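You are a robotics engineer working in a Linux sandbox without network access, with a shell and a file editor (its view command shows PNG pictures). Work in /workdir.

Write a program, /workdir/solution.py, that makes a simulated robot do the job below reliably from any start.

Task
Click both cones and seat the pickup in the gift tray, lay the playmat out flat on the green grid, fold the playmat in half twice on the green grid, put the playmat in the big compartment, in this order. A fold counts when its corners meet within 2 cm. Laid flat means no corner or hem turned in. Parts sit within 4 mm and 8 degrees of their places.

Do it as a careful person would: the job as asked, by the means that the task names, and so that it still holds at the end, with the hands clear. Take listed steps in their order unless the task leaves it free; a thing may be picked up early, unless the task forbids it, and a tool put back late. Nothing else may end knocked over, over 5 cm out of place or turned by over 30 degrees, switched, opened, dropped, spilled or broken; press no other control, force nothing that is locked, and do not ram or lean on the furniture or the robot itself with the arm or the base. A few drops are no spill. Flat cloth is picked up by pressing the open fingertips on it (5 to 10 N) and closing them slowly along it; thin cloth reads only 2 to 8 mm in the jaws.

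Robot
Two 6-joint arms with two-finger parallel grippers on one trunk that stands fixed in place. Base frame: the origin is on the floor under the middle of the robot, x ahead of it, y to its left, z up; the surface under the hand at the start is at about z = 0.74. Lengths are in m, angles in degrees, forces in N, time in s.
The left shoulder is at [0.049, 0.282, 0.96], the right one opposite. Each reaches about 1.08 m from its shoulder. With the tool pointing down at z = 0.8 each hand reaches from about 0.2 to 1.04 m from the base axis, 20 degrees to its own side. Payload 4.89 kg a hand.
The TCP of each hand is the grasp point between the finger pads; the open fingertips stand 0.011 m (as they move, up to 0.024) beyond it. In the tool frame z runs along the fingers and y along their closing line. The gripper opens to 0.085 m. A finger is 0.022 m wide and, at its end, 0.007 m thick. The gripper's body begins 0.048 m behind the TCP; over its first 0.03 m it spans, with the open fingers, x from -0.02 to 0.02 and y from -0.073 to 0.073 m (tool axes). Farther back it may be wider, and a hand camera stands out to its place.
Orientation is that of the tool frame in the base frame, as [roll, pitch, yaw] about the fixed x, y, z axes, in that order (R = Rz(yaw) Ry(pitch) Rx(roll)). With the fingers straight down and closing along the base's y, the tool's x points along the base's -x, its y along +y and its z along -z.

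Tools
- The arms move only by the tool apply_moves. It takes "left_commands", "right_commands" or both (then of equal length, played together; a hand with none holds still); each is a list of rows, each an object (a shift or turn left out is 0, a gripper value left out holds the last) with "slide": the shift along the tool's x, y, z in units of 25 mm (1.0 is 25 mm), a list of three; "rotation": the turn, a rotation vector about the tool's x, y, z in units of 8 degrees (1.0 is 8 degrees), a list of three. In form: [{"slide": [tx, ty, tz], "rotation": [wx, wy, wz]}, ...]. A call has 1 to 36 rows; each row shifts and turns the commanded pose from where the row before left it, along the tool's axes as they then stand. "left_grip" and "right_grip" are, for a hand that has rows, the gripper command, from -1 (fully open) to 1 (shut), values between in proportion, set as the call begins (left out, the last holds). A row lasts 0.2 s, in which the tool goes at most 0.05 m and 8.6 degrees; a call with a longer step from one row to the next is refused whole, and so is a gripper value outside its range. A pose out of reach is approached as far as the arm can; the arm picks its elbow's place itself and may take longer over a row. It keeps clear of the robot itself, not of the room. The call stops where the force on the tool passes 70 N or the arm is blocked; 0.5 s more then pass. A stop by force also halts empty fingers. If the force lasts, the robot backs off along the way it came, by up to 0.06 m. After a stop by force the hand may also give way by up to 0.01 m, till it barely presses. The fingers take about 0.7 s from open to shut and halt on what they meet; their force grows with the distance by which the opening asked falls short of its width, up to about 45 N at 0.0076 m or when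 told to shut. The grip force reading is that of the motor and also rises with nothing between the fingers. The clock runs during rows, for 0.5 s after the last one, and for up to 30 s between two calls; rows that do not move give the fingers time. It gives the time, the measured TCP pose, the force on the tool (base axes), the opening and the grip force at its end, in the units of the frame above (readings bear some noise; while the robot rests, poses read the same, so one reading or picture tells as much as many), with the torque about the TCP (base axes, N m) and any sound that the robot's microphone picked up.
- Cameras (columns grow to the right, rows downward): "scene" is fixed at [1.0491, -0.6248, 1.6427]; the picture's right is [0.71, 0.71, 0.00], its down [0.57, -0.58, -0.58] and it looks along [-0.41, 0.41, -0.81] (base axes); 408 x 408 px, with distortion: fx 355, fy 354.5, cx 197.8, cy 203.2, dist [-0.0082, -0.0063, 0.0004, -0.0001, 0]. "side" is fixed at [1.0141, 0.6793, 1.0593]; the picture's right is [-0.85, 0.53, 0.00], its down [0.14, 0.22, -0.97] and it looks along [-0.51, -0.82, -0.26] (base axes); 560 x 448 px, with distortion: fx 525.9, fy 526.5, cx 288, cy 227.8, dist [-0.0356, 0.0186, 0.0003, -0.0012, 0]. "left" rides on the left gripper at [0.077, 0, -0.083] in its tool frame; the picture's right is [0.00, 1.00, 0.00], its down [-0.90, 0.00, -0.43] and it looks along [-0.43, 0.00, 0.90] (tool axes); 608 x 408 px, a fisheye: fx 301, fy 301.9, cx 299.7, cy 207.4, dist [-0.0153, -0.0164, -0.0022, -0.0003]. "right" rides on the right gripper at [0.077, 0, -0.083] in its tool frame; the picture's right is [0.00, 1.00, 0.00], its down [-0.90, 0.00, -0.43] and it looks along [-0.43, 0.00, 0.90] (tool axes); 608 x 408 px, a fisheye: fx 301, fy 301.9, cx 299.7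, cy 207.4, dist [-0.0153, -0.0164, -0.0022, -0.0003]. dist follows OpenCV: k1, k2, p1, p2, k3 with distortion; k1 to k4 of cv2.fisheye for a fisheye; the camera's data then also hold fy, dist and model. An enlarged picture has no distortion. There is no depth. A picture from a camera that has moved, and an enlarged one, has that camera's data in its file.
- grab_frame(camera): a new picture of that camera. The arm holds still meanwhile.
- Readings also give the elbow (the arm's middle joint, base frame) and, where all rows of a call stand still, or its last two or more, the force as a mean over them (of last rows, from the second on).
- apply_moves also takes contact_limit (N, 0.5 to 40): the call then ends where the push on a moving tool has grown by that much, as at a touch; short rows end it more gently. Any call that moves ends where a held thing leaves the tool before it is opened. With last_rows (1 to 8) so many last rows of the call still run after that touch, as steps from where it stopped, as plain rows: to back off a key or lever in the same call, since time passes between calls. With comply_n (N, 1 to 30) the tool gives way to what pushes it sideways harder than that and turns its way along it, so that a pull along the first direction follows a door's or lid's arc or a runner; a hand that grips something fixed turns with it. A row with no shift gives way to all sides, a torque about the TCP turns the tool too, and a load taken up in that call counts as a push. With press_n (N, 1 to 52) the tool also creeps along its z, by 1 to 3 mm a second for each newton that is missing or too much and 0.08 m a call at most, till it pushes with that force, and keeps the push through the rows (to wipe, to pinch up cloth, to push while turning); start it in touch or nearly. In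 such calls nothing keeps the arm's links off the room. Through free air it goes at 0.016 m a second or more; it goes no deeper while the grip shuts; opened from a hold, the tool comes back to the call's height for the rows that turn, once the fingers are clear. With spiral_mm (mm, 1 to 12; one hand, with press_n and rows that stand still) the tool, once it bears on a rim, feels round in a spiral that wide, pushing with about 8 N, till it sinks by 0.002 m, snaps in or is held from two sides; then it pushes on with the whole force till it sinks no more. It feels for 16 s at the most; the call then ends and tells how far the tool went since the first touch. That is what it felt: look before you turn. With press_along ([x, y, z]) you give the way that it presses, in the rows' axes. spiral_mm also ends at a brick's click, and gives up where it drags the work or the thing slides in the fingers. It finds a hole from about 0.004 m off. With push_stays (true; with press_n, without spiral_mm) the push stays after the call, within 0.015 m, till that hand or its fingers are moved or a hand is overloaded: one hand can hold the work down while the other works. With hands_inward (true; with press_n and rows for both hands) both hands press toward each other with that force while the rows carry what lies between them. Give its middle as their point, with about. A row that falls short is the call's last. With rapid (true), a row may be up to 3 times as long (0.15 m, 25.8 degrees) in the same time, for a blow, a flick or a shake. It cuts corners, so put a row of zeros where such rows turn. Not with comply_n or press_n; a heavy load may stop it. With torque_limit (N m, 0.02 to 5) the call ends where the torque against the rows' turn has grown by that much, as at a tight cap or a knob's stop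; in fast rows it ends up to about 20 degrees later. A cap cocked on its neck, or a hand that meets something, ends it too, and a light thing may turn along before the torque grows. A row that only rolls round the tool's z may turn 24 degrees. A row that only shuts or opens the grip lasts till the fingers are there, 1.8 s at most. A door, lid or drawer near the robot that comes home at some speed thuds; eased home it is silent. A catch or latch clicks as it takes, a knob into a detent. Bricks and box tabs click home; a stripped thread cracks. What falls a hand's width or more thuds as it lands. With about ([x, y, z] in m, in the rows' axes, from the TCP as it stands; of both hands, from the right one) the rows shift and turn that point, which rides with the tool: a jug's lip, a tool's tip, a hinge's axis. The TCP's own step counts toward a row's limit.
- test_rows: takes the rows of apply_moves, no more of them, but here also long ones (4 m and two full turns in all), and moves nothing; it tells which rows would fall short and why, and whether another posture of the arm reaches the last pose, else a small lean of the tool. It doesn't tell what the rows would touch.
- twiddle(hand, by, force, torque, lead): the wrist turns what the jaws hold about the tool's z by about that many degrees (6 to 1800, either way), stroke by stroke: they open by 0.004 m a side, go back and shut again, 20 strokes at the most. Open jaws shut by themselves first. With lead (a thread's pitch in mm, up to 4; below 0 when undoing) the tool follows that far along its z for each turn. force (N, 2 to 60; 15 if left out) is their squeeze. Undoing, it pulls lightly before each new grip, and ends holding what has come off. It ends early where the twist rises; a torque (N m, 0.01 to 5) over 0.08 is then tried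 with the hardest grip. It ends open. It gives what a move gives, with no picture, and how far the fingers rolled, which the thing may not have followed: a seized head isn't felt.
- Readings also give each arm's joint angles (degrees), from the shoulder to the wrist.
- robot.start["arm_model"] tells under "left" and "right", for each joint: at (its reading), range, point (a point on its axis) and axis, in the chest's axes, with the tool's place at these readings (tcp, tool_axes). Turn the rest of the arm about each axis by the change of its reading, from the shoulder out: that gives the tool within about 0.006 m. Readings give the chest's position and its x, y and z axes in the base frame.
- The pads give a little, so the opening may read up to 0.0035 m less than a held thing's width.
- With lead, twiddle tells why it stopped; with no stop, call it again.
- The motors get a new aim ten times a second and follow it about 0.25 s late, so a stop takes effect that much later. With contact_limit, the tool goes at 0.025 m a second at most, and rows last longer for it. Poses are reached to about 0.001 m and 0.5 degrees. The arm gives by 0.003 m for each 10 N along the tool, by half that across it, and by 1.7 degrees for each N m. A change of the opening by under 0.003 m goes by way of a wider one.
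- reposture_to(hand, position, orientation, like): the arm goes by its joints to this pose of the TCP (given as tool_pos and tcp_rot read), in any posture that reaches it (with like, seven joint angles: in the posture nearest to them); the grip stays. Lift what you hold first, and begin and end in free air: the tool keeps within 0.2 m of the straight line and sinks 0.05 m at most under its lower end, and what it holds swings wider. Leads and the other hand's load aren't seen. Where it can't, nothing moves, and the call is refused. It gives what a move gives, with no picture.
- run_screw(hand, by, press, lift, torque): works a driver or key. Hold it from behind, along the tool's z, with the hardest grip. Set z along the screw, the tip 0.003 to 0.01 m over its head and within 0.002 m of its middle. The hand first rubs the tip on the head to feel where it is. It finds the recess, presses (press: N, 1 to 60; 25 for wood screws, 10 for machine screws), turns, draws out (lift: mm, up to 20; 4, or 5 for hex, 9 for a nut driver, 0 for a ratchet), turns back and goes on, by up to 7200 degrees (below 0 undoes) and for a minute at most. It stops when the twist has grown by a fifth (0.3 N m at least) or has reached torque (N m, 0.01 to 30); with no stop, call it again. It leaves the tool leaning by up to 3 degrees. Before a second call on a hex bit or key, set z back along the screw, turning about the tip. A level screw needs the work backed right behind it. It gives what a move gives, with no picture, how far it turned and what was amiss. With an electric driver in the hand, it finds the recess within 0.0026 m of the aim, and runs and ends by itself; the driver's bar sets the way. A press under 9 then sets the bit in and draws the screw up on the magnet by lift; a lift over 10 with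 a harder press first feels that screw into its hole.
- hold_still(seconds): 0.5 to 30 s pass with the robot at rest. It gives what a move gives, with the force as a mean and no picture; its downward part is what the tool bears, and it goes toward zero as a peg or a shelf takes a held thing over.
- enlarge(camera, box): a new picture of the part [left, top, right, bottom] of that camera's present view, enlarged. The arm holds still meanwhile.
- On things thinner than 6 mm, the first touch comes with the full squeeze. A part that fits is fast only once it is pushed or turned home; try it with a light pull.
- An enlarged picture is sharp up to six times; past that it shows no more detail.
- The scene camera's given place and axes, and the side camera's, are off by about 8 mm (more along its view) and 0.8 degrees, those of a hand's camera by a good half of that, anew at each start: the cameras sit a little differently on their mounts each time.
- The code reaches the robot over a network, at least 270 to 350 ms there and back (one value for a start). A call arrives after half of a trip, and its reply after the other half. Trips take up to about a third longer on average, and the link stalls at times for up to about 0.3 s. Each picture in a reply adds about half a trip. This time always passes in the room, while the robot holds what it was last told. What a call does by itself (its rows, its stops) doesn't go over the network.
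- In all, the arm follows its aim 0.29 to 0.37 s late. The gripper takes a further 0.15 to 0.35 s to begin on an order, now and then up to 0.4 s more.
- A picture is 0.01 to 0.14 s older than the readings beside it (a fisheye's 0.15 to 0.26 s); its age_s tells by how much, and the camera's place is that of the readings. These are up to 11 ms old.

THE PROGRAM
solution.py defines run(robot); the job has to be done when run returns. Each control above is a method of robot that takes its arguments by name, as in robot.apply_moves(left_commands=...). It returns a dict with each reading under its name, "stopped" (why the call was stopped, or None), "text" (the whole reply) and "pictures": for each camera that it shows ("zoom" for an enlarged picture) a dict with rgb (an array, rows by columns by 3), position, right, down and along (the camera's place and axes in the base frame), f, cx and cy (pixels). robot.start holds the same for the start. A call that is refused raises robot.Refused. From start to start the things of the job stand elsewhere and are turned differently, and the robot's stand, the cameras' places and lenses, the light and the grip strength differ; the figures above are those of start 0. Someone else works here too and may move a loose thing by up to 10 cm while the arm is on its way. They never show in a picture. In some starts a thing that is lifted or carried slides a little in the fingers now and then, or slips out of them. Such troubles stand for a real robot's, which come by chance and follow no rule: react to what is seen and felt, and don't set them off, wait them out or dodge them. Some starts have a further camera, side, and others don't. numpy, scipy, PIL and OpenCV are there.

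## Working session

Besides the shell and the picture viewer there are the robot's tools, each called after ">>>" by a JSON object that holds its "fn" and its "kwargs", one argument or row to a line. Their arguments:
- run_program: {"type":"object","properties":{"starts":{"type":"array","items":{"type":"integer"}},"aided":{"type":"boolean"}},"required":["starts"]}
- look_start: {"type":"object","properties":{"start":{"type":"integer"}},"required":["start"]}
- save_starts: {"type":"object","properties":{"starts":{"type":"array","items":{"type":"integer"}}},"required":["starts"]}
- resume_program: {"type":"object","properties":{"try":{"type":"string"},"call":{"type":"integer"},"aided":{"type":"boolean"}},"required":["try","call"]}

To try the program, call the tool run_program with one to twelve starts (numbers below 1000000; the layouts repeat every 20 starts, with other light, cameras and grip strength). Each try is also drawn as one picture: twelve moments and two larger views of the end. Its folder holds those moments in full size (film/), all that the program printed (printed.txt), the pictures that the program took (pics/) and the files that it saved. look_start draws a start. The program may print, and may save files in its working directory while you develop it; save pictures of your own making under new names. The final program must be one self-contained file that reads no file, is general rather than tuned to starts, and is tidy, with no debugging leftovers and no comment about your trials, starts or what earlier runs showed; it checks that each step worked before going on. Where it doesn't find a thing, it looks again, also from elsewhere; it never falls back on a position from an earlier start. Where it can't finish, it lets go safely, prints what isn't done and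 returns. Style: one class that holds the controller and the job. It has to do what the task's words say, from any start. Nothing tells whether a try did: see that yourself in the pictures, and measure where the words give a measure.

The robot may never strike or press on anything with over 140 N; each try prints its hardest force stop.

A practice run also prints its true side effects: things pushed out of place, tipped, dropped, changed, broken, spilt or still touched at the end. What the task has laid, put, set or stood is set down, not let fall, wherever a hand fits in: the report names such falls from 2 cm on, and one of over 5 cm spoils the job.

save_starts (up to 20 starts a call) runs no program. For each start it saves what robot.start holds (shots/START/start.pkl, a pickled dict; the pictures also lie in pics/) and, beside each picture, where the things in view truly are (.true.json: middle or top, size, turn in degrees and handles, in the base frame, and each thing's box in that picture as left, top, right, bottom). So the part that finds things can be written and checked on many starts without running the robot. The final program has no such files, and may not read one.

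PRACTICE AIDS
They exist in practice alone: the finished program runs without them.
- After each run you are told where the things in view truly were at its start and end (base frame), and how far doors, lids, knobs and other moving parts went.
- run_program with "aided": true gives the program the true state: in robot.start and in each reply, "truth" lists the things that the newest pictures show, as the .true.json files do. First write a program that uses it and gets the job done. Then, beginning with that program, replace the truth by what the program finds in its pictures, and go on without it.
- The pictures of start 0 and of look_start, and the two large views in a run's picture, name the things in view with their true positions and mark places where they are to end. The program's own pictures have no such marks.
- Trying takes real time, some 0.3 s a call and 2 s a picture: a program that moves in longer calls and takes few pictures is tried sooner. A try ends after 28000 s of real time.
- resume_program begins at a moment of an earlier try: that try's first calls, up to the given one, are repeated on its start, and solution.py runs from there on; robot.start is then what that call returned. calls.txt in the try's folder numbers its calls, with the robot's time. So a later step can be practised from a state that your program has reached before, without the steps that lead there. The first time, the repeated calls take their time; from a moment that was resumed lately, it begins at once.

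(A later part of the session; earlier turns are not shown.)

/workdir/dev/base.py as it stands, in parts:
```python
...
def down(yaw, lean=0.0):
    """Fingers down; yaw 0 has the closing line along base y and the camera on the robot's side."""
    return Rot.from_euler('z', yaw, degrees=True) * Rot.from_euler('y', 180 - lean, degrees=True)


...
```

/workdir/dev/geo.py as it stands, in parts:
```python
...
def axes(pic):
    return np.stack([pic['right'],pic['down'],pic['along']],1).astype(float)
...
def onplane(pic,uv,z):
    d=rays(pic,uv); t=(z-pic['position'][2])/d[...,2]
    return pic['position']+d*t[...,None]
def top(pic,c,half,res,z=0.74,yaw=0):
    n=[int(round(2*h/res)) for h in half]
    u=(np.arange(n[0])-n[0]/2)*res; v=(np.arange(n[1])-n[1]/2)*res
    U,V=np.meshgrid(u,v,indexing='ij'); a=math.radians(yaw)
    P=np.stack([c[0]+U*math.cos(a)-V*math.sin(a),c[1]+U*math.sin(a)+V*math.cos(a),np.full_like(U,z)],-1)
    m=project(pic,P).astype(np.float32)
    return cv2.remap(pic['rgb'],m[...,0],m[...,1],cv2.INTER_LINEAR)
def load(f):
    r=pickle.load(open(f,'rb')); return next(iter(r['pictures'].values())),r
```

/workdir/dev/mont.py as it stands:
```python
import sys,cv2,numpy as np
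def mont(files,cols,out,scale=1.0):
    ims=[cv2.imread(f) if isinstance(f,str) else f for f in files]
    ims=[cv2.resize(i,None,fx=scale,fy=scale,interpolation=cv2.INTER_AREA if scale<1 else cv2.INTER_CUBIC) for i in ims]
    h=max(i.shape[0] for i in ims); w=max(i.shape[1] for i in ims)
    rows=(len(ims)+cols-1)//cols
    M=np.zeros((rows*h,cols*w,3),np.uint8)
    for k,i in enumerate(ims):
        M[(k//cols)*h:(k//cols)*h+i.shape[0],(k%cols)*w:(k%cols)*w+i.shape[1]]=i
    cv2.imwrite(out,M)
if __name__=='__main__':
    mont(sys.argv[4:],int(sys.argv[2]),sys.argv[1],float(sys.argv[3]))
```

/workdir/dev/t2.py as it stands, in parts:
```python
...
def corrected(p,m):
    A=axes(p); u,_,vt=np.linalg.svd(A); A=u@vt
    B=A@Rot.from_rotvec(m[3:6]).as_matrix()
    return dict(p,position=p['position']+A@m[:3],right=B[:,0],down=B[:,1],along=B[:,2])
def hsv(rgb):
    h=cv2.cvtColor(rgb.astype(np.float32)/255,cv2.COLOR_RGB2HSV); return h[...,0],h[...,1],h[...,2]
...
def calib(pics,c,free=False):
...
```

View /workdir/view/a.png

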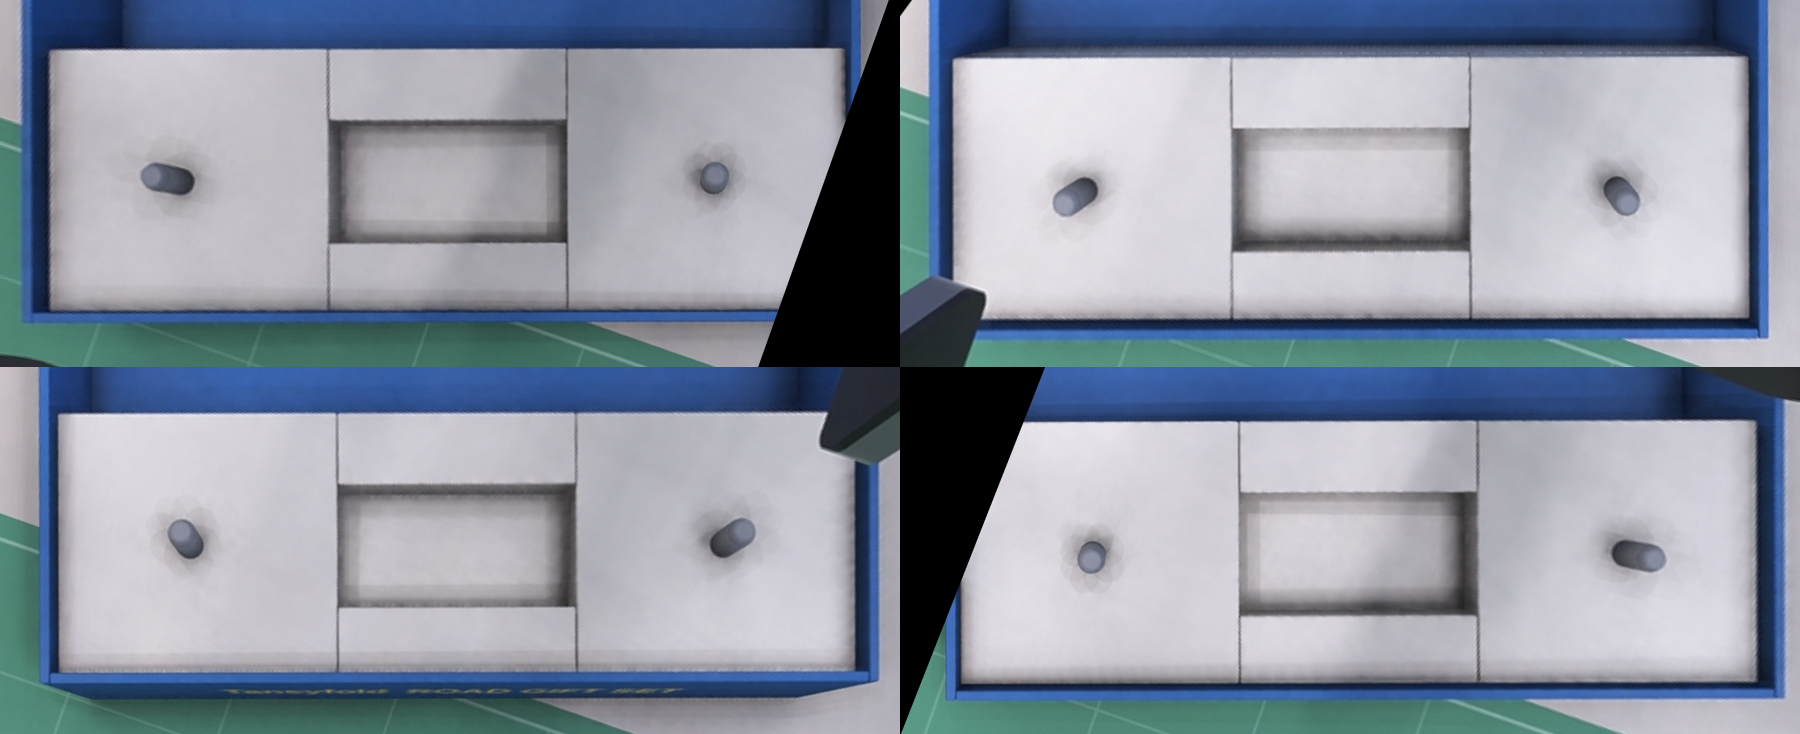

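```bash
cd /workdir
cat > dev/t3.py <<'E'
import sys; sys.path.insert(0,'dev')
from geo import *; import json
from t2 import hsv, calib, corrected
from mont import mont
st={}
for s in list(range(20))+list(range(100,120)):
    d=pickle.load(open(f'shots/{s}/start.pkl','rb'))
    for h in ('left','right'):
        p=d['pictures'][h]; H,S,V=hsv(p['rgb'])
        uv=np.stack(np.meshgrid(np.arange(608),np.arange(408)),-1); P=onplane(p,uv,0.74)
        m=(S<0.22)&(V>0.45)&(V<0.97)&(P[...,0]>0.5)&(P[...,0]<0.95)&(abs(P[...,1])<0.7)
        w=np.median(p['rgb'][m],0); st.setdefault('white',[]).append([w[0]/w[1],w[2]/w[1],w[1]])
        H,S,V=hsv(np.clip(p['rgb']*(w.mean()/w),0,255)); H=np.where(H>330,H-360,H)
        for t in json.load(open(f'shots/{s}/pics/000_{h}.true.json'))['things']:
            if 'box' not in t: continue
            l,tp,r,b=np.clip(t['box'],0,None); sl=(slice(tp,b),slice(l,r))
            for nm,lo,hi in (('warm',-30,35),('yellow',35,70),('lime',70,130),('teal',130,185),('blue',185,260)):
                k=(H[sl]>lo)&(H[sl]<hi)&(S[sl]>0.3)&(V[sl]>0.15)
                if k.sum()>25: st.setdefault((t['name'],nm),[]).append([np.median(x[sl][k]) for x in (H,S,V)])
for k,v in sorted(st.items(),key=str):
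    v=np.array(v)
    if len(v)>8: print(k,len(v),'min',v.min(0).round(2),'med',np.median(v,0).round(2),'max',v.max(0).round(2))
m=calib([load(f'runs/006_start0/x_leftz{k}.pkl')[0] for k in range(4)],(0.6,-0.09))
p=corrected(load('runs/002_start0/x_conez.pkl')[0],m)
print('cone base L,R,top',onplane(p,[[219,311],[346,311],[282,250]],0.743).round(4), 'tip',onplane(p,[[263,403],[298,403]],0.78).round(4))
p=corrected(load('runs/002_start0/x_carz.pkl')[0],m)
print(p['position'])
ims=[top(p,(0.458,0.245),(0.03,0.045),0.00015,z=z,yaw=-110+90)[...,::-1].copy() for z in (0.757,0.767)]
for i in ims:
    for k in range(-4,5): cv2.line(i,(300+int(k*66.67),190),(300+int(k*66.67),210),(0,0,255),1); cv2.line(i,(290,200+int(k*66.67)),(310,200+int(k*66.67)),(0,0,255),1)
mont(ims,2,'view/a.png')
E
python3 dev/t3.py
```

```text
white 80 min [  0.95   0.91 132.  ] med [  1.04   0.98 213.5 ] max [  1.13   1.06 229.  ]
('gift tray', 'blue') 80 min [212.37   0.6    0.34] med [216.4    0.65   0.71] max [219.04   0.73   0.87]
('gift tray', 'teal') 74 min [150.19   0.37   0.49] med [161.27   0.41   0.63] max [184.74   0.53   0.76]
('gift tray', 'warm') 10 min [20.18  0.54  0.47] med [23.    0.61  0.59] max [24.97  0.72  0.68]
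('green plug', 'teal') 29 min [135.82   0.51   0.47] med [140.16   0.58   0.6 ] max [143.1    0.6    0.72]
('mat tray', 'blue') 55 min [1.9175e+02 3.1000e-01 1.7000e-01] med [202.03   0.53   0.37] max [213.06   0.59   0.58]
('mat tray', 'lime') 69 min [101.48   0.36   0.45] med [106.52   0.38   0.63] max [110.2    0.4    0.77]
('mat tray', 'teal') 70 min [152.69   0.36   0.39] med [157.03   0.39   0.6 ] max [183.43   0.51   0.8 ]
('mat tray', 'warm') 67 min [4.69 0.44 0.57] med [12.08  0.6   0.8 ] max [21.14  0.65  0.95]
('mat tray', 'yellow') 51 min [42.79  0.38  0.46] med [50.79  0.56  0.55] max [60.49  0.62  0.74]
('mini pickup', 'blue') 76 min [205.35   0.46   0.4 ] med [210.87   0.7    0.77] max [215.8    0.83   1.  ]
('mini pickup', 'teal') 49 min [145.33   0.35   0.44] med [160.24   0.4    0.58] max [184.63   0.53   0.72]
('mini pickup', 'yellow') 67 min [47.01  0.34  0.78] med [56.33  0.49  0.95] max [66.33  0.67  1.  ]
('playmat', 'blue') 62 min [1.9169e+02 3.1000e-01 1.7000e-01] med [201.32   0.51   0.39] max [213.23   0.59   0.58]
('playmat', 'lime') 79 min [94.53  0.36  0.45] med [106.12   0.38   0.63] max [110.19   0.41   0.77]
('playmat', 'teal') 79 min [145.04   0.35   0.33] med [155.09   0.38   0.52] max [164.43   0.46   0.76]
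('playmat', 'warm') 77 min [4.69 0.44 0.57] med [12.41  0.6   0.81] max [19.95  0.65  0.95]
('playmat', 'yellow') 58 min [44.22  0.39  0.46] med [50.89  0.54  0.57] max [60.49  0.62  0.74]
('red plug', 'warm') 42 min [-1.55  0.47  0.57] med [-0.12  0.61  0.71] max [1.99 0.66 0.84]
('supply switch', 'warm') 20 min [-3.42  0.46  0.56] med [-0.61  0.63  0.68] max [0.5  0.68 0.82]
('toy tray', 'blue') 10 min [208.96   0.43   0.43] med [212.74   0.69   0.66] max [217.51   0.76   0.84]
('toy tray', 'teal') 47 min [147.08   0.33   0.52] med [159.25   0.39   0.64] max [161.94   0.42   0.79]
('toy tray', 'warm') 20 min [14.28  0.49  0.51] med [16.55  0.61  0.59] max [22.08  0.7   0.8 ]
('traffic cone', 'teal') 117 min [146.64   0.33   0.49] med [158.88   0.4    0.64] max [184.17   0.46   0.78]
('traffic cone', 'warm') 151 min [13.26  0.43  0.44] med [20.75  0.66  0.64] max [22.4   0.76  0.9 ]
('yellow plug', 'yellow') 36 min [44.31  0.45  0.67] med [48.02  0.63  0.84] max [52.77  0.7   0.97]
[530, 444, 363, 494] mount mm [ 1.58 -2.23  2.38] deg [ 0.289  0.3   -0.036] [ 0.59987 -0.09007 -0.00127  0.42096  0.46113] med 0.112
cone base L,R,top [[0.4977 0.1291 0.743 ]
 [0.4977 0.155  0.743 ]
 [0.4843 0.142  0.743 ]] tip [[0.4978 0.1391 0.78  ]
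 [0.4978 0.1452 0.78  ]]
[0.35811608 0.24467559 0.9279922 ]
```

View /workdir/view/a.png

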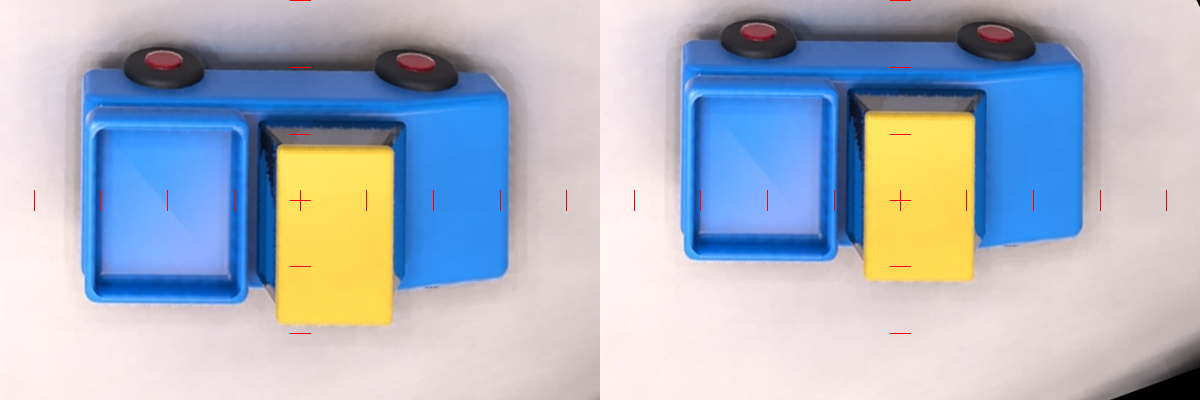

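```bash
cd /workdir; mkdir -p src; cat > src/a_head.py <<'E'
"""Packs the road gift set: cones and pickup into the gift tray, then the playmat, laid flat and folded twice.

Hand poses are vectors [x, y, z, yaw, tilt_x, tilt_y]: fingers down, turned by yaw about the vertical and then
tilted by the rotation vector (tilt_x, tilt_y, 0).  At yaw 0 the jaws close along y and the camera looks ahead.
"""
import itertools
import math

import cv2
import numpy as np
from scipy import ndimage
from scipy.optimize import least_squares
from scipy.spatial.transform import Rotation

HANDS = ('left', 'right')
SIDE = {'left': 1, 'right': -1}
TABLE = 0.74
TRAVEL = TABLE + 0.14
OPEN = 0.085

GRID = np.array([0.42, 0.46])
GRID_CELLS = (8, 9)
TRAY = np.array([0.24, 0.31])
TRAY_RIM = 0.035
INSERT_TOP = TABLE + 0.029
INSERT_Y = -0.1135
INSERT_DEPTH = 0.077
PEG_X = 0.080
PEG_HEIGHT = 0.011
POCKET = np.array([0.070, 0.036])
POCKET_DEPTH = 0.008
COMPARTMENT_Y = 0.038

# Hue range (degrees), least saturation and least value of each colour.
COLOURS = {
    'orange': (9, 36, 0.42, 0.22),
    'yellow': (40, 75, 0.25, 0.55),
    'lime': (75, 128, 0.20, 0.15),
    'teal': (138, 180, 0.20, 0.18),
    'blue': (195, 235, 0.42, 0.15),
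}


def ring(radius, z, count=48):
    a = np.linspace(0, 2 * math.pi, count, endpoint=False)
    return np.stack([radius * np.cos(a), radius * np.sin(a), np.full(count, z)], 1)


def block(xs, ys, zs):
    return np.array(list(itertools.product(xs, ys, zs)), float)


# Points whose convex hull is the outline of a thing, in its own frame (origin under its middle).
CONE = np.vstack([ring(0.0126, 0.0005), ring(0.0126, 0.0028), ring(0.003, 0.040)])
ROOF = block((-0.0050, 0.0110), (-0.0123, 0.0123), (0.0268,))
PICKUP = np.vstack([block((-0.0313, 0.0313), (-0.0137, 0.0137), (0.005, 0.0145)),
                    block((-0.0308, -0.008), (-0.0135, 0.0135), (0.019,)), ROOF])
TRAY_BOX = block((-TRAY[0] / 2, TRAY[0] / 2), (-TRAY[1] / 2, TRAY[1] / 2), (0.0, TRAY_RIM))


def heading(degrees):
    return np.array([math.cos(math.radians(degrees)), math.sin(math.radians(degrees))])


def bearing(vector):
    return math.degrees(math.atan2(vector[1], vector[0]))


def turned(points, degrees):
    c, s = heading(degrees)
    return np.asarray(points, float) @ np.array([[c, s], [-s, c]])


def wrap(degrees, period=360):
    return (degrees + period / 2) % period - period / 2


def norm(vector):
    return np.linalg.norm(vector, axis=-1)


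def rectangle(frame, size):
    """Corners, counter-clockwise, of a rectangle whose middle and turn are frame = (x, y, yaw)."""
    return frame[:2] + turned(np.array([[-1, -1], [1, -1], [1, 1], [-1, 1]]) * np.asarray(size) / 2, frame[2])


def outside(frame, size, points):
    """How far points lie outside such a rectangle (below 0 inside it)."""
    d = np.abs(turned(np.asarray(points)[..., :2] - frame[:2], -frame[2])) - np.asarray(size) / 2
    return norm(np.maximum(d, 0)) + np.minimum(d.max(-1), 0)


def spin(yaw):
    return Rotation.from_euler('z', yaw, degrees=True)


def pose(xy, z, yaw=0.0, tilt=(0.0, 0.0)):
    return np.array([xy[0], xy[1], z, yaw, tilt[0], tilt[1]], float)


def attitude(p):
    return Rotation.from_rotvec([p[4], p[5], 0], degrees=True) * Rotation.from_euler('yz', [180, p[3]], degrees=True)


def tip_length(width):
    """How far the fingertips stand beyond the TCP at this opening."""
    return 0.024 - 0.013 * (max(width - 0.01, 0) / 0.075) ** 2


def project(pic, points):
    x, y, z = np.moveaxis((np.asarray(points, float) - pic['position']) @ pic['axes'], -1, 0)
    if pic['dist'] is None:
        scale = 1 / np.maximum(z, 1e-6)
    else:
        r = np.hypot(x, y) + 1e-12
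        angle = np.arctan2(r, z)
        scale = np.where(angle < 1.03, angle * np.polyval([*pic['dist'][::-1], 1], angle ** 2), 1e3) / r
    return np.stack([x, y], -1) * scale[..., None] * pic['focus'] + pic['centre']


def on_plane(pic, pixels, z=TABLE):
    """Where the rays of these pixels meet the level plane at height z."""
    xy = (np.asarray(pixels, float) - pic['centre']) / pic['focus']
    if pic['dist'] is not None:
        bent = angle = norm(xy) + 1e-12
        for _ in range(6):
            angle = bent / np.polyval([*pic['dist'][::-1], 1], angle ** 2)
        xy = xy * (np.tan(np.minimum(angle, 1.5)) / bent)[..., None]
    rays = np.concatenate([xy, np.ones_like(xy[..., :1])], -1) @ pic['axes'].T
    return pic['position'][:2] + rays[..., :2] * ((z - pic['position'][2]) / np.minimum(rays[..., 2], -1e-3))[..., None]


def at_height(xy, z):
    xy = np.asarray(xy, float)
    return np.concatenate([xy[..., :2], np.full(xy.shape[:-1] + (1,), z)], -1)


def lattice(frame, size, step):
    """Table points that cover a rectangle, as an array [along its x, along its y, 2]."""
    u, v = (np.arange(-round(s / step / 2), round(s / step / 2) + 1) * step for s in size)
    return frame[:2] + turned(np.stack(np.meshgrid(u, v, indexing='ij'), -1), frame[2])


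def sample(pic, image, points):
    uv = project(pic, points).astype(np.float32)
    return cv2.remap(image.astype(np.float32), uv[..., 0], uv[..., 1], cv2.INTER_LINEAR)


def colour(pic, name):
    low, high, saturation, value = COLOURS[name]
    h, s, v = np.moveaxis(pic['hsv'], -1, 0)
    return (h > low) & (h < high) & (s > saturation) & (v > value)


def disc(radius):
    return cv2.getStructuringElement(cv2.MORPH_ELLIPSE, (2 * int(radius) + 1,) * 2)


def grown(mask, radius):
    return cv2.dilate(mask.astype(np.uint8), disc(radius)) > 0


def shrunk(mask, radius):
    return cv2.erode(mask.astype(np.uint8), disc(radius)) > 0


def patches(mask, gap, least):
    """The parts of a mask that lie over gap pixels apart and have at least so many pixels, largest first."""
    labels, count = ndimage.label(grown(mask, gap / 2))
    sizes = np.bincount(labels[mask], minlength=count + 1)
    return [mask & (labels == k) for k in np.argsort(-sizes) if k and sizes[k] >= least]


def outline(mask):
    contours, _ = cv2.findContours(mask.astype(np.uint8), cv2.RETR_EXTERNAL, cv2.CHAIN_APPROX_NONE)
    return np.vstack([c[:, 0] for c in contours]).astype(float)


def fit_outline(pic, shapes, place, turn, free, noise=0.0004):
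    """Shifts and turns a model till its convex outlines match those of the masks in shapes = [(mask, points)].

    free lists the degrees of freedom: 0 to 2 shift along, 3 to 5 turn about, the model's own axes.
    Gives the place, the turn and the mean misfit in metres.
    """
    eye, level = pic['position'], place[2]
    ways = ring(1, 0, 72)[:, :2].T
    seen = [(on_plane(pic, outline(mask), level) @ ways).max(0) for mask, _ in shapes]

    def moved(values):
        step = np.zeros(6)
        step[list(free)] = values
        return place + turn.apply(step[:3]), turn * Rotation.from_rotvec(step[3:] * 20)

    def misfit(values):
        p, r = moved(values)
        rays = [r.apply(points) + p - eye for _, points in shapes]
        return np.concatenate([((eye[:2] + ray[:, :2] * ((level - eye[2]) / ray[:, 2:])) @ ways).max(0) - extent
                               for ray, extent in zip(rays, seen)]) / noise

    values = np.zeros(len(free))
    for loss in ('soft_l1', 'cauchy'):
        values = least_squares(misfit, values, loss=loss, x_scale=0.001, diff_step=None, max_nfev=40).x
    return *moved(values), np.mean(np.minimum(np.abs(misfit(values)), 15)) * noise


def yaw_of(turn):
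    return bearing(turn.apply([1, 0, 0]))


def require(condition, problem):
    if not condition:
        raise RuntimeError(problem)


E
cat > src/b_motion.py <<'E'
class GiftSetPacker:
    """The controller of both arms and their cameras, and the job that they do."""

    def __init__(self, robot):
        self.robot = robot
        self.reading = robot.start
        self.aim = {hand: self.measured(hand) for hand in HANDS}
        self.mount = {hand: np.zeros(6) for hand in HANDS}
        self.gain = {hand: np.ones(3) for hand in HANDS}
        chest = np.array(robot.start['chest position'])
        self.base = {hand: chest + robot.start['arm_model'][hand]['point'][0] for hand in HANDS}
        self.grid = None
        self.tray = None
        self.parts = []

    # ------------------------------------------------------------------ arms

    def measured(self, hand):
        turn = Rotation.from_euler('xyz', self.reading[hand + '_tcp_rot'], degrees=True)
        fingers = turn.apply([0, 0, 1])
        axis = np.cross([0, 0, -1], fingers)
        tilt = axis / max(norm(axis), 1e-9) * math.degrees(math.atan2(norm(axis), -fingers[2]))
        upright = Rotation.from_rotvec(-tilt, degrees=True) * turn
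        return np.array([*self.reading[hand + '_tool_pos'], bearing(upright.apply([-1, 0, 0])), *tilt[:2]])

    def width(self, hand):
        return self.reading[hand + '_gripper_width']

    def slack(self, hand, p):
        """How much farther the arm could stretch at this pose (below 0: out of reach)."""
        fingers = attitude(p).apply([0, 0, 1])
        wrist = p[:3] - 0.242 * fingers - self.base[hand]
        offset = math.degrees(math.asin(min(0.134 / norm(wrist[:2]), 1)))
        ahead = np.append(heading(bearing(wrist) + SIDE[hand] * offset), 0)
        link = np.cross(fingers, [-ahead[1], ahead[0], 0])
        wrist = wrist - 0.1 * link / norm(link)
        return 0.812 - math.hypot(wrist @ ahead, wrist[2])

    def can_turn(self, hand, p):
        return abs(p[3] - bearing(p[:2] - self.base[hand][:2]) - 10 * SIDE[hand]) < 160 and abs(p[3]) < 172

    def send(self, paths, grips=None, **options):
        """Plays one call: paths holds for each hand the poses at which its rows end."""
        for hand, path in paths.items():
            rows = []
            for a, b in zip([self.aim[hand], *path], path):
                back = attitude(a).inv()
                rows.append({'slide': (back.apply(b[:3] - a[:3]) / 0.025).tolist(),
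                             'rotation': ((back * attitude(b)).as_rotvec(degrees=True) / 8).round(9).tolist()})
            options[hand + '_commands'] = rows
            if grips and hand in grips:
                options[hand + '_grip'] = float(np.clip(1 - 2 * grips[hand] / OPEN, -1, 1))
        self.reading = self.robot.apply_moves(**options)
        arrived = not self.reading['stopped']
        for hand, path in paths.items():
            now = self.measured(hand)
            lost = self.reading['stopped'] or 'press_n' in options or norm(now[:3] - path[-1][:3]) > 0.025
            self.aim[hand] = now if lost else path[-1]
            arrived = arrived and not lost
        return arrived

    def move(self, routes, speed=0.22, grips=None, settle=0, **options):
        """Takes the hands together through their waypoints (routes: hand -> poses); tells whether they got there."""
        paths = {hand: [] for hand in routes}
        here = {hand: self.aim[hand] for hand in routes}
        for leg in zip(*routes.values()):
            goal = dict(zip(routes, leg))
            change = [goal[hand] - here[hand] for hand in routes]
            count = max(math.ceil(max(norm(d[:3]) / (0.2 * speed), (abs(d[3]) + norm(d[4:])) / 8.4, 1e-6)) for d in change)
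            for hand in routes:
                paths[hand] += list(np.linspace(here[hand], goal[hand], count + 1)[1:])
            here = goal
        paths = {hand: path + path[-1:] * settle for hand, path in paths.items()}
        for first in range(0, len(next(iter(paths.values()))), 36):
            if not self.send({hand: path[first:first + 36] for hand, path in paths.items()}, grips, **options):
                return False
            grips = None
        if settle >= 2:
            self.aim.update({hand: self.measured(hand) for hand in routes})
        return True

    def go(self, hand, *route, grip=None, **options):
        return self.move({hand: route}, grips=None if grip is None else {hand: grip}, **options)

    def raised(self, hand, by):
        return self.aim[hand] + [0, 0, by, 0, 0, 0]

    def rest(self, hands, rows=1, grip=None, **options):
        grips = None if grip is None else dict.fromkeys(hands, grip)
        return self.send({hand: [self.aim[hand]] * rows for hand in hands}, grips, **options)

    def route(self, hand, goal, height=TRAVEL):
        """Waypoints to a goal: up to a safe height, across and down."""
        up, over = self.aim[hand].copy(), goal.copy()
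        up[2], over[2] = max(up[2], height), max(over[2], height)
        return [up, over, goal]

    def travel(self, goals, height=TRAVEL, **options):
        """Takes hands over all things to their goals (hand -> pose); a lone hand first has the other make way."""
        if len(goals) == 1:
            self.make_way(*next(iter(goals.items())))
        for _ in range(3):
            if self.move({hand: self.route(hand, goal, height) for hand, goal in goals.items()}, **options):
                return
        require(False, 'an arm could not get where it had to go')

    def parking(self, hand):
        return pose((0.42, 0.50 * SIDE[hand]), TABLE + 0.28)

    def make_way(self, hand, goal):
        other = 'left' if hand == 'right' else 'right'
        farthest = min(SIDE[hand] * goal[1], SIDE[hand] * self.aim[hand][1])
        if SIDE[hand] * self.aim[other][1] > farthest - 0.36:
            aside = self.parking(other)
            aside[1] = SIDE[other] * max(0.50, 0.38 - farthest)
            self.go(other, *self.route(other, aside))

    def feel_down(self, hand, depth, force=3.0, speed=0.02):
        """Lowers the hand by depth at the most; tells whether it touched something on the way."""
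        self.go(hand, self.raised(hand, -depth), speed=speed, contact_limit=force)
        return bool(self.reading['stopped'])

    # --------------------------------------------------------------- cameras

    def mounted(self, pic, mount):
        """The picture with its camera's place corrected by a shift and turn in the camera's own axes."""
        return dict(pic, position=pic['given_position'] + pic['given_axes'] @ mount[:3],
                    axes=pic['given_axes'] @ Rotation.from_rotvec(mount[3:]).as_matrix())

    def develop(self, hand, raw):
        rgb = np.clip(raw['rgb'] * (self.gain[hand] / 255), 0, 1).astype(np.float32)
        fisheye = raw.get('model') == 'fisheye'
        pic = {'hand': hand, 'rgb': rgb,
               'hsv': cv2.cvtColor(cv2.GaussianBlur(rgb, (0, 0), 0.7), cv2.COLOR_RGB2HSV),
               'given_position': np.array(raw['position'], float),
               'given_axes': Rotation.from_matrix(np.stack([raw['right'], raw['down'], raw['along']], 1)).as_matrix(),
               'focus': np.array([raw['f'], raw.get('fy', raw['f'])]), 'centre': np.array([raw['cx'], raw['cy']]),
               'dist': np.array(raw['dist']) if fisheye else None}
        return self.mounted(pic, self.mount[hand])

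    def look(self, hand):
        return self.develop(hand, self.robot.grab_frame(camera=hand)['pictures'][hand])

    def zoom(self, hand, point, radius):
        """An enlarged picture of what lies within radius of a point."""
        raw = self.robot.start['pictures'][hand]
        now, then = self.measured(hand), self.start_pose[hand]
        turn = (attitude(now) * attitude(then).inv()).as_matrix()
        view = self.mounted(self.first[hand], self.mount[hand])
        view.update(position=now[:3] + turn @ (view['position'] - then[:3]), axes=turn @ view['axes'])
        half = float(np.clip(raw['f'] * radius / norm(point - view['position']), 40, 170))
        size = np.array(raw['rgb'].shape[1::-1])
        u, v = np.clip(project(view, point), half, size - half)
        reply = self.robot.enlarge(camera=hand, box=[int(u - half), int(v - half), int(u + half), int(v + half)])
        return self.develop(hand, reply['pictures']['zoom'])

    def balance_colours(self):
        """Sets each camera's colour gains so that the table top comes out grey."""
        table = at_height(lattice(np.array([0.75, 0, 0]), (0.4, 1.4), 0.005), TABLE)
        for hand in HANDS:
            pic = self.develop(hand, self.robot.start['pictures'][hand])
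            hsv, rgb = sample(pic, pic['hsv'], table), sample(pic, pic['rgb'], table)
            plain = rgb[(hsv[..., 1] < 0.22) & (hsv[..., 2] > 0.45) & (hsv[..., 2] < 0.98)]
            if len(plain) > 200:
                self.gain[hand] = np.median(plain) / np.median(plain, 0)
        self.first = {hand: self.develop(hand, self.robot.start['pictures'][hand]) for hand in HANDS}
        self.start_pose = dict(self.aim)

E
cat > src/c_survey.py <<'E'
    # ---------------------------------------------------------------- survey

    def find_grid(self, pics):
        """Middle and turn of the green grid, from its colour."""
        points = lattice(np.array([0.7, 0, 0]), (1.0, 1.6), 0.004)
        green = np.any([sample(pic, colour(pic, 'teal'), at_height(points, TABLE)) > 0.5 for pic in pics], 0)
        found = patches(grown(shrunk(green, 2), 2), 6, 2000)
        if not found:
            return None
        middle, size, yaw = cv2.minAreaRect(points[found[0]].astype(np.float32))
        if abs(wrap(yaw, 180)) > 45:
            size, yaw = size[::-1], yaw + 90
        return np.array([*middle, wrap(yaw, 180)]) if np.abs(size - GRID).max() < 0.04 else None

    def grid_marks(self, pic):
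        """Points on the grid's inner lines, as rows of: pixel, the grid axis across the line, the line's offset."""
        step = 0.0005
        points = at_height(lattice(self.grid, GRID, step), TABLE)
        green = shrunk(sample(pic, colour(pic, 'teal'), points) > 0.5, 6)
        light = np.log(sample(pic, pic['rgb'].sum(-1), points) + 0.05)
        marks = []
        for axis, cells in enumerate(GRID_CELLS):
            flip = (lambda a: a.swapaxes(0, axis))
            ridge, usable, where = -ndimage.gaussian_filter(flip(light), (2, 5), order=(2, 0)), flip(green), flip(points)
            for line, j in itertools.product(range(1, cells), range(30, ridge.shape[1] - 30, 24)):
                first = round((len(ridge) - 1) * line / cells) - 36
                profile = ridge[first:first + 73, j]
                i = int(np.argmax(profile))
                if usable[first:first + 73, j].all() and 0 < i < 72 and profile[i] > 5 * np.median(np.abs(profile)):
                    a, b, c = profile[i - 1:i + 2]
                    p, q = where[first + i, j], where[first + i + 1, j]
                    marks.append([*project(pic, p + (q - p) * (a - c) / (a - 2 * b + c) / 2), axis,
                                  (line / cells - 0.5) * GRID[axis]])
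        return np.array(marks).reshape(-1, 4)

    def calibrate(self, pics):
        """Finds both cameras' true mounts and the grid's place, such that all views agree on the grid's lines."""
        marks = [self.grid_marks(pic) for pic in pics]

        def misfit(x):
            errors = [x[:12] / np.tile([0.004] * 3 + [0.008] * 3, 2) * 0.3]
            for pic, m in zip(pics, marks):
                view = self.mounted(pic, x[6 * HANDS.index(pic['hand']):][:6])
                local = turned(on_plane(view, m[:, :2]) - x[12:14], -x[14] * 100)
                errors.append((np.where(m[:, 2] == 0, local[:, 0], local[:, 1]) - m[:, 3]) * 1000)
            return np.concatenate(errors)

        fit = least_squares(misfit, np.r_[np.zeros(12), self.grid / [1, 1, 100]], loss='soft_l1', f_scale=0.3, x_scale=0.01)
        self.mount = {'left': fit.x[:6], 'right': fit.x[6:12]}
        self.grid = fit.x[12:] * [1, 1, 100]
        self.log('calib', [len(m) for m in marks], np.median(np.abs(fit.fun)).round(3), (fit.x[:12] * 1000).round(1), self.grid.round(4))
        good = [pic['hand'] for pic, m in zip(pics, marks) if len(m) > 40]
        return np.median(np.abs(fit.fun)) < 0.5 and all(good.count(hand) >= 3 for hand in HANDS)

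    def sweep(self, stops):
        """Pictures from both hands at each stop (x, the left hand's y, the right hand's y, z, the left hand's yaw)."""
        pics = []
        for x, left, right, z, yaw in stops:
            goals = {'left': pose((x, left), z, yaw), 'right': pose((x, right), z, -yaw)}
            for hand, goal in goals.items():
                while self.slack(hand, goal) < 0.01:
                    goal[:2] += 0.02 * (self.base[hand][:2] - goal[:2])
            self.travel(goals, settle=1, grips=dict.fromkeys(HANDS, OPEN))
            pics += [self.look(hand) for hand in HANDS]
        return pics

    def survey(self):
        """Finds the grid, calibrates the cameras on it, and finds the gift tray and the parts."""
        self.balance_colours()
        pics = list(self.first.values())
        for stop in [(0.52, 0.25, -0.25, TABLE + 0.36, 0), (0.65, 0.2, -0.2, TABLE + 0.36, 0), None]:
            self.grid = self.find_grid(pics)
            if self.grid is not None:
                break
            require(stop, 'the green grid was not found')
            pics += self.sweep([stop])
        x, y = self.grid[:2]
        for stops in ([(x, y + 0.17, y - 0.17, TABLE + 0.22, -75), (x - 0.12, y + 0.28, y - 0.24, TABLE + 0.33, 0),
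                       (x + 0.02, y + 0.2, y - 0.2, TABLE + 0.22, 40)],
                      [(x - 0.05, y + 0.36, y + 0.02, TABLE + 0.25, -30), (x - 0.05, y - 0.02, y - 0.36, TABLE + 0.25, -30)]):
            pics += self.sweep(stops)
            calibrated = self.calibrate(pics)
            if calibrated:
                break
        require(calibrated, 'the hand cameras could not be calibrated on the grid')
        return [self.mounted(pic, self.mount[pic['hand']]) for pic in pics]

    def search(self, find):
        """Looks over the table from more and more places till find(pictures) gives something."""
        x, y = self.grid[:2]
        pics = []
        for stop in [(x - 0.08, y + 0.22, y - 0.22, TABLE + 0.33, 0), (x - 0.1, y + 0.45, y - 0.45, TABLE + 0.3, 0),
                     (x + 0.08, y + 0.2, y - 0.2, TABLE + 0.25, 0), (x, y + 0.3, y - 0.3, TABLE + 0.25, -70)]:
            pics += self.sweep([stop])
            found = find(pics)
            if found is not None:
                return found
        return None

    def spot_tray(self, pics):
        """Middle and turn of the gift tray from its blue outline; its -y end is the one with the white insert."""
        fits = []
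        for pic in pics:
            for mask in patches(colour(pic, 'blue'), 3, 1500)[:2]:
                middle, size, yaw = cv2.minAreaRect(on_plane(pic, outline(mask), TABLE + 0.02).astype(np.float32))
                if min(size) < 0.18 or max(size) > 0.45:
                    continue
                for start in (yaw, yaw + 90):
                    place, turn, misfit = fit_outline(pic, [(mask, TRAY_BOX)], at_height(middle, TABLE), spin(start), (0, 1, 5), 0.001)
                    frame = np.array([*place[:2], yaw_of(turn)])
                    ends = [sample(pic, mask, at_height(lattice(np.r_[self.in_tray((0, y), frame), frame[2]], (0.2, 0.04), 0.005), INSERT_TOP)).mean()
                            for y in (INSERT_Y, -INSERT_Y)]
                    if abs(ends[0] - ends[1]) > 0.4:
                        fits.append((misfit, frame + [0, 0, 180 * (ends[0] > ends[1])]))
        misfit, frame = min(fits, key=lambda fit: fit[0], default=(1, None))
        return frame if misfit < 0.005 else None

    def in_tray(self, local, frame=None):
        frame = self.tray if frame is None else frame
        return frame[:2] + turned(local, frame[2])

    def fit_insert(self, pic, frame):
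        """Refines the tray's frame on the seams and the inner edge of the white insert; None if they don't show."""
        step, inner = 0.00025, INSERT_Y + INSERT_DEPTH / 2
        across = np.arange(-0.006, 0.006, step)
        probes = [((side * POCKET[0] / 2, INSERT_Y + y), 0) for side in (-1, 1) for y in (-0.028, -0.025, -0.022, 0.022, 0.026, 0.03, 0.034)]
        probes += [((x, inner), 1) for x in np.arange(-0.1, 0.101, 0.01)]
        hits = []
        for local, axis in probes:
            line = local + across[:, None] * np.eye(2)[axis]
            strip = line[:, None] + np.linspace(-0.001, 0.001, 5)[:, None] * np.eye(2)[1 - axis]
            red = np.log(sample(pic, pic['rgb'][..., 0], at_height(self.in_tray(strip, frame), INSERT_TOP)).mean(1) + 0.05)
            signal = ndimage.gaussian_filter1d(red, 2, order=2 - axis, mode='nearest') * (-1 if axis else 1)
            i = int(np.argmax(signal))
            if 3 < i < len(line) - 4 and red[:4].min() > math.log(0.3) and signal[i] > (0.04 if axis else 0.004) and (axis or red[-4:].min() > math.log(0.3)):
                hits.append((self.in_tray(line[i], frame), axis, local[axis]))
        axes = [axis for _, axis, _ in hits]
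        if axes.count(0) < 4 or axes.count(1) < 6:
            return None

        def misfit(x):
            return [(turned(point - x[:2], -x[2])[axis] - offset) * 1000 for point, axis, offset in hits]

        fit = least_squares(misfit, frame, loss='cauchy', f_scale=0.3, x_scale=[0.001, 0.001, 0.3])
        agree = np.abs(fit.fun) < 0.6
        self.log('insert', fit.x.round(4), axes.count(0), axes.count(1), agree.mean().round(2))
        return fit.x if all(agree[np.array(axes) == axis].sum() >= 4 for axis in (0, 1)) and agree.mean() > 0.6 else None

    def part_masks(self, pic, kind, scale):
        """Patches of a picture that may be a cone or the pickup, as lists of masks; scale is in pixels a metre."""
        if kind == 'cone':
            lime = grown(colour(pic, 'lime') & (pic['hsv'][..., 1] > 0.3), 0.004 * scale)
            masks = patches(colour(pic, 'orange'), 0.012 * scale, 8e-5 * scale ** 2)
            return [[m] for m in masks if (m & lime).sum() < 0.5 * m.sum() and np.median(pic['hsv'][m][:, 0]) > 12]
        blue, yellow = colour(pic, 'blue'), colour(pic, 'yellow')
        roofs = patches(shrunk(yellow, 1) & grown(blue, 0.012 * scale), 0.002 * scale, 5e-5 * scale ** 2)
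        bodies = patches(blue | yellow, 0.004 * scale, 5e-4 * scale ** 2)
        return [[body, grown(roof, 2) & yellow] for roof in roofs for body in bodies if (body & roof).any()]

    def fit_part(self, pic, kind, masks, level=TABLE):
        """Place, turn and misfit of a cone or the pickup that stands upright at about this level."""
        middle, size, yaw = cv2.minAreaRect(on_plane(pic, outline(masks[0]), level + 0.012).astype(np.float32))
        if max(size) > 0.12:
            return at_height(middle, level), spin(0), 1.0
        free = (0, 1) if pic['dist'] is not None else (0, 1, 2)
        if kind == 'cone':
            return fit_outline(pic, [(masks[0], CONE)], at_height(middle, level), spin(0), free)
        yaw += 90 * (size[0] < size[1])
        return min((fit_outline(pic, list(zip(masks, (PICKUP, ROOF))), at_height(middle, level), spin(start), free + (5,))
                    for start in (yaw, yaw + 180)), key=lambda fit: fit[2])

    def spot_parts(self, pics, kind):
        """Upright cones or pickups on the table, best seen first, as (x, y, yaw)."""
        sightings = []
        for pic in pics:
            scale = pic['focus'][0] / (pic['position'][2] - TABLE) * 0.7
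            for masks in self.part_masks(pic, kind, scale):
                place, turn, misfit = self.fit_part(pic, kind, masks)
                slant = norm(place[:2] - pic['position'][:2]) / (pic['position'][2] - TABLE)
                if misfit < 0.003 and slant < 1.3 and -0.25 < place[0] - self.grid[0] < 0.4:
                    sightings.append((misfit + 0.001 * slant, np.array([*place[:2], yaw_of(turn)])))
        found = []
        for score, frame in sorted(sightings, key=lambda s: s[0]):
            if all(norm(frame[:2] - other[:2]) > 0.024 for other in found):
                found.append(frame)
                self.log('spot', kind, frame.round(3), round(score, 4))
        return found

E
cat > dev/t4.py <<'E'
import sys,json,pickle,time
src=''.join(open(f'src/{n}.py').read() for n in ('a_head','b_motion','c_survey'))
exec(src)
GiftSetPacker.log=lambda s,*a: None
class R: pass
for s in list(range(20))+list(range(100,120)):
    r=R(); r.start=pickle.load(open(f'shots/{s}/start.pkl','rb'))
    T={}
    for h in ('left','right','scene'):
        for t in json.load(open(f'shots/{s}/pics/000_{h}.true.json'))['things']: T[(t['name'],tuple(t.get('centre',t.get('top'))))]=t
    tr=lambda n:[np.array([*k[1][:2],t['yaw']]) for k,t in T.items() if k[0]==n]
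    t0=time.time()
    j=GiftSetPacker(r); j.balance_colours(); pics=list(j.first.values())
    g=j.find_grid(pics); j.grid=tr('green grid')[0]*[1,1,0]
    e=lambda a,b:None if a is None else (round(norm(a[:2]-b[:2])*1000),round(wrap(a[2]-b[2])))
    near=lambda a,L:min(L,key=lambda b:norm(a[:2]-b[:2]))
    print(s,'grid',e(g,j.grid),'tray',e(j.spot_tray(pics),tr('gift tray')[0]),'cones',[e(c,near(c,tr('traffic cone')))[0] for c in j.spot_parts(pics,'cone')],'car',[e(c,tr('mini pickup')[0]) for c in j.spot_parts(pics,'pickup')],round(time.time()-t0,1))
E
python3 dev/t4.py
```

```text
0 grid (3, 0) tray (1, 1) cones [5, 3] car [(3, 179)] 0.2
1 grid (14, -1) tray (4, 0) cones [17, 14] car [(3, 180)] 0.2
2 grid (6, -1) tray (4, -1) cones [5] car [] 0.1
3 grid (16, 0) tray (6, -2) cones [20, 21] car [(1, -180)] 0.2
4 grid (7, 0) tray (2, 0) cones [5, 4] car [(8, -177)] 0.2
5 grid None tray None cones [5, 5] car [(5, -175)] 0.2
6 grid (4, 0) tray None cones [3, 4] car [(6, -180)] 0.3
7 grid (3, 0) tray None cones [7, 8] car [] 0.2
8 grid (4, 0) tray (3, 0) cones [3, 4] car [(4, 178)] 0.3
9 grid (4, 0) tray (12, -1) cones [7, 2] car [(3, 179)] 0.2
10 grid (3, 0) tray None cones [5, 9] car [(8, 180)] 0.3
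11 grid (4, 0) tray (4, 0) cones [7, 8] car [(5, -179)] 0.2
12 grid (6, 0) tray (10, -1) cones [6, 8] car [(5, -179)] 0.2
13 grid (4, -1) tray None cones [7, 7] car [(4, -179)] 0.2
14 grid (0, 1) tray (6, 0) cones [5, 4] car [(4, 179)] 0.3
15 grid (2, 0) tray None cones [3, 3] car [(3, -180)] 0.2
16 grid (4, 0) tray None cones [7, 5] car [(6, -178)] 0.3
17 grid (3, 0) tray (10, 1) cones [2, 1] car [(2, -179)] 0.3
18 grid (2, 0) tray (6, 1) cones [2, 5] car [(3, -179)] 0.2
19 grid (3, 0) tray (5, 0) cones [4, 3] car [(4, -178)] 0.2
100 grid (4, 0) tray None cones [3, 3] car [] 0.3
101 grid (6, 0) tray None cones [8, 9] car [] 0.2
102 grid (4, 0) tray None cones [5, 6] car [(5, -180)] 0.2
103 grid (6, 0) tray (5, 0) cones [3, 3] car [(5, 2)] 0.2
104 grid (2, -1) tray (5, 0) cones [6, 3] car [(5, -178)] 0.2
105 grid (6, 0) tray None cones [7, 5, 304] car [(9, -180)] 0.4
106 grid (4, 0) tray None cones [3, 2] car [(6, -179)] 0.3
107 grid (4, 0) tray None cones [4, 2] car [(4, -179)] 0.3
108 grid (2, 0) tray None cones [4, 10] car [(8, -178)] 0.3
109 grid (3, 1) tray None cones [17] car [(3, 180)] 0.2
110 grid (2, 0) tray None cones [3, 5] car [(9, 176)] 0.2
111 grid (2, 0) tray (2, 0) cones [1, 2] car [] 0.2
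112 grid (3, 0) tray (5, 0) cones [5, 5] car [(1, 180)] 0.2
113 grid None tray None cones [10, 17] car [(13, 178)] 0.2
114 grid (3, 0) tray None cones [3, 2] car [(6, 179)] 0.2
115 grid (10, 0) tray None cones [7, 8] car [(9, 179)] 0.2
116 grid (6, 0) tray None cones [2, 4] car [(5, 179)] 0.2
117 grid (4, 0) tray None cones [5, 5] car [(2, -179)] 0.3
118 grid (4, 0) tray (5, 0) cones [9, 11] car [(10, -180)] 0.2
119 grid (4, 0) tray None cones [3, 13] car [(3, -178)] 0.3
```

```bash
cd /workdir; cat > dev/t5.py <<'E'
import sys,json,pickle,time
sys.path.insert(0,'dev'); from mont import mont
exec(''.join(open(f'src/{n}.py').read() for n in ('a_head','b_motion','c_survey')))
class R: pass
ims=[]
for s in [5,6,7,10,13,15,16,100,101]:
    r=R(); r.start=pickle.load(open(f'shots/{s}/start.pkl','rb'))
    j=GiftSetPacker(r); j.balance_colours(); p=j.first['right']
    im=(p['rgb'][...,::-1]*255).astype(np.uint8); im[colour(p,'blue')]=(0,0,255); ims.append(im)
mont(ims,3,'view/a.png',0.7)
E
python3 dev/t5.py
```

```text
(no output)
```

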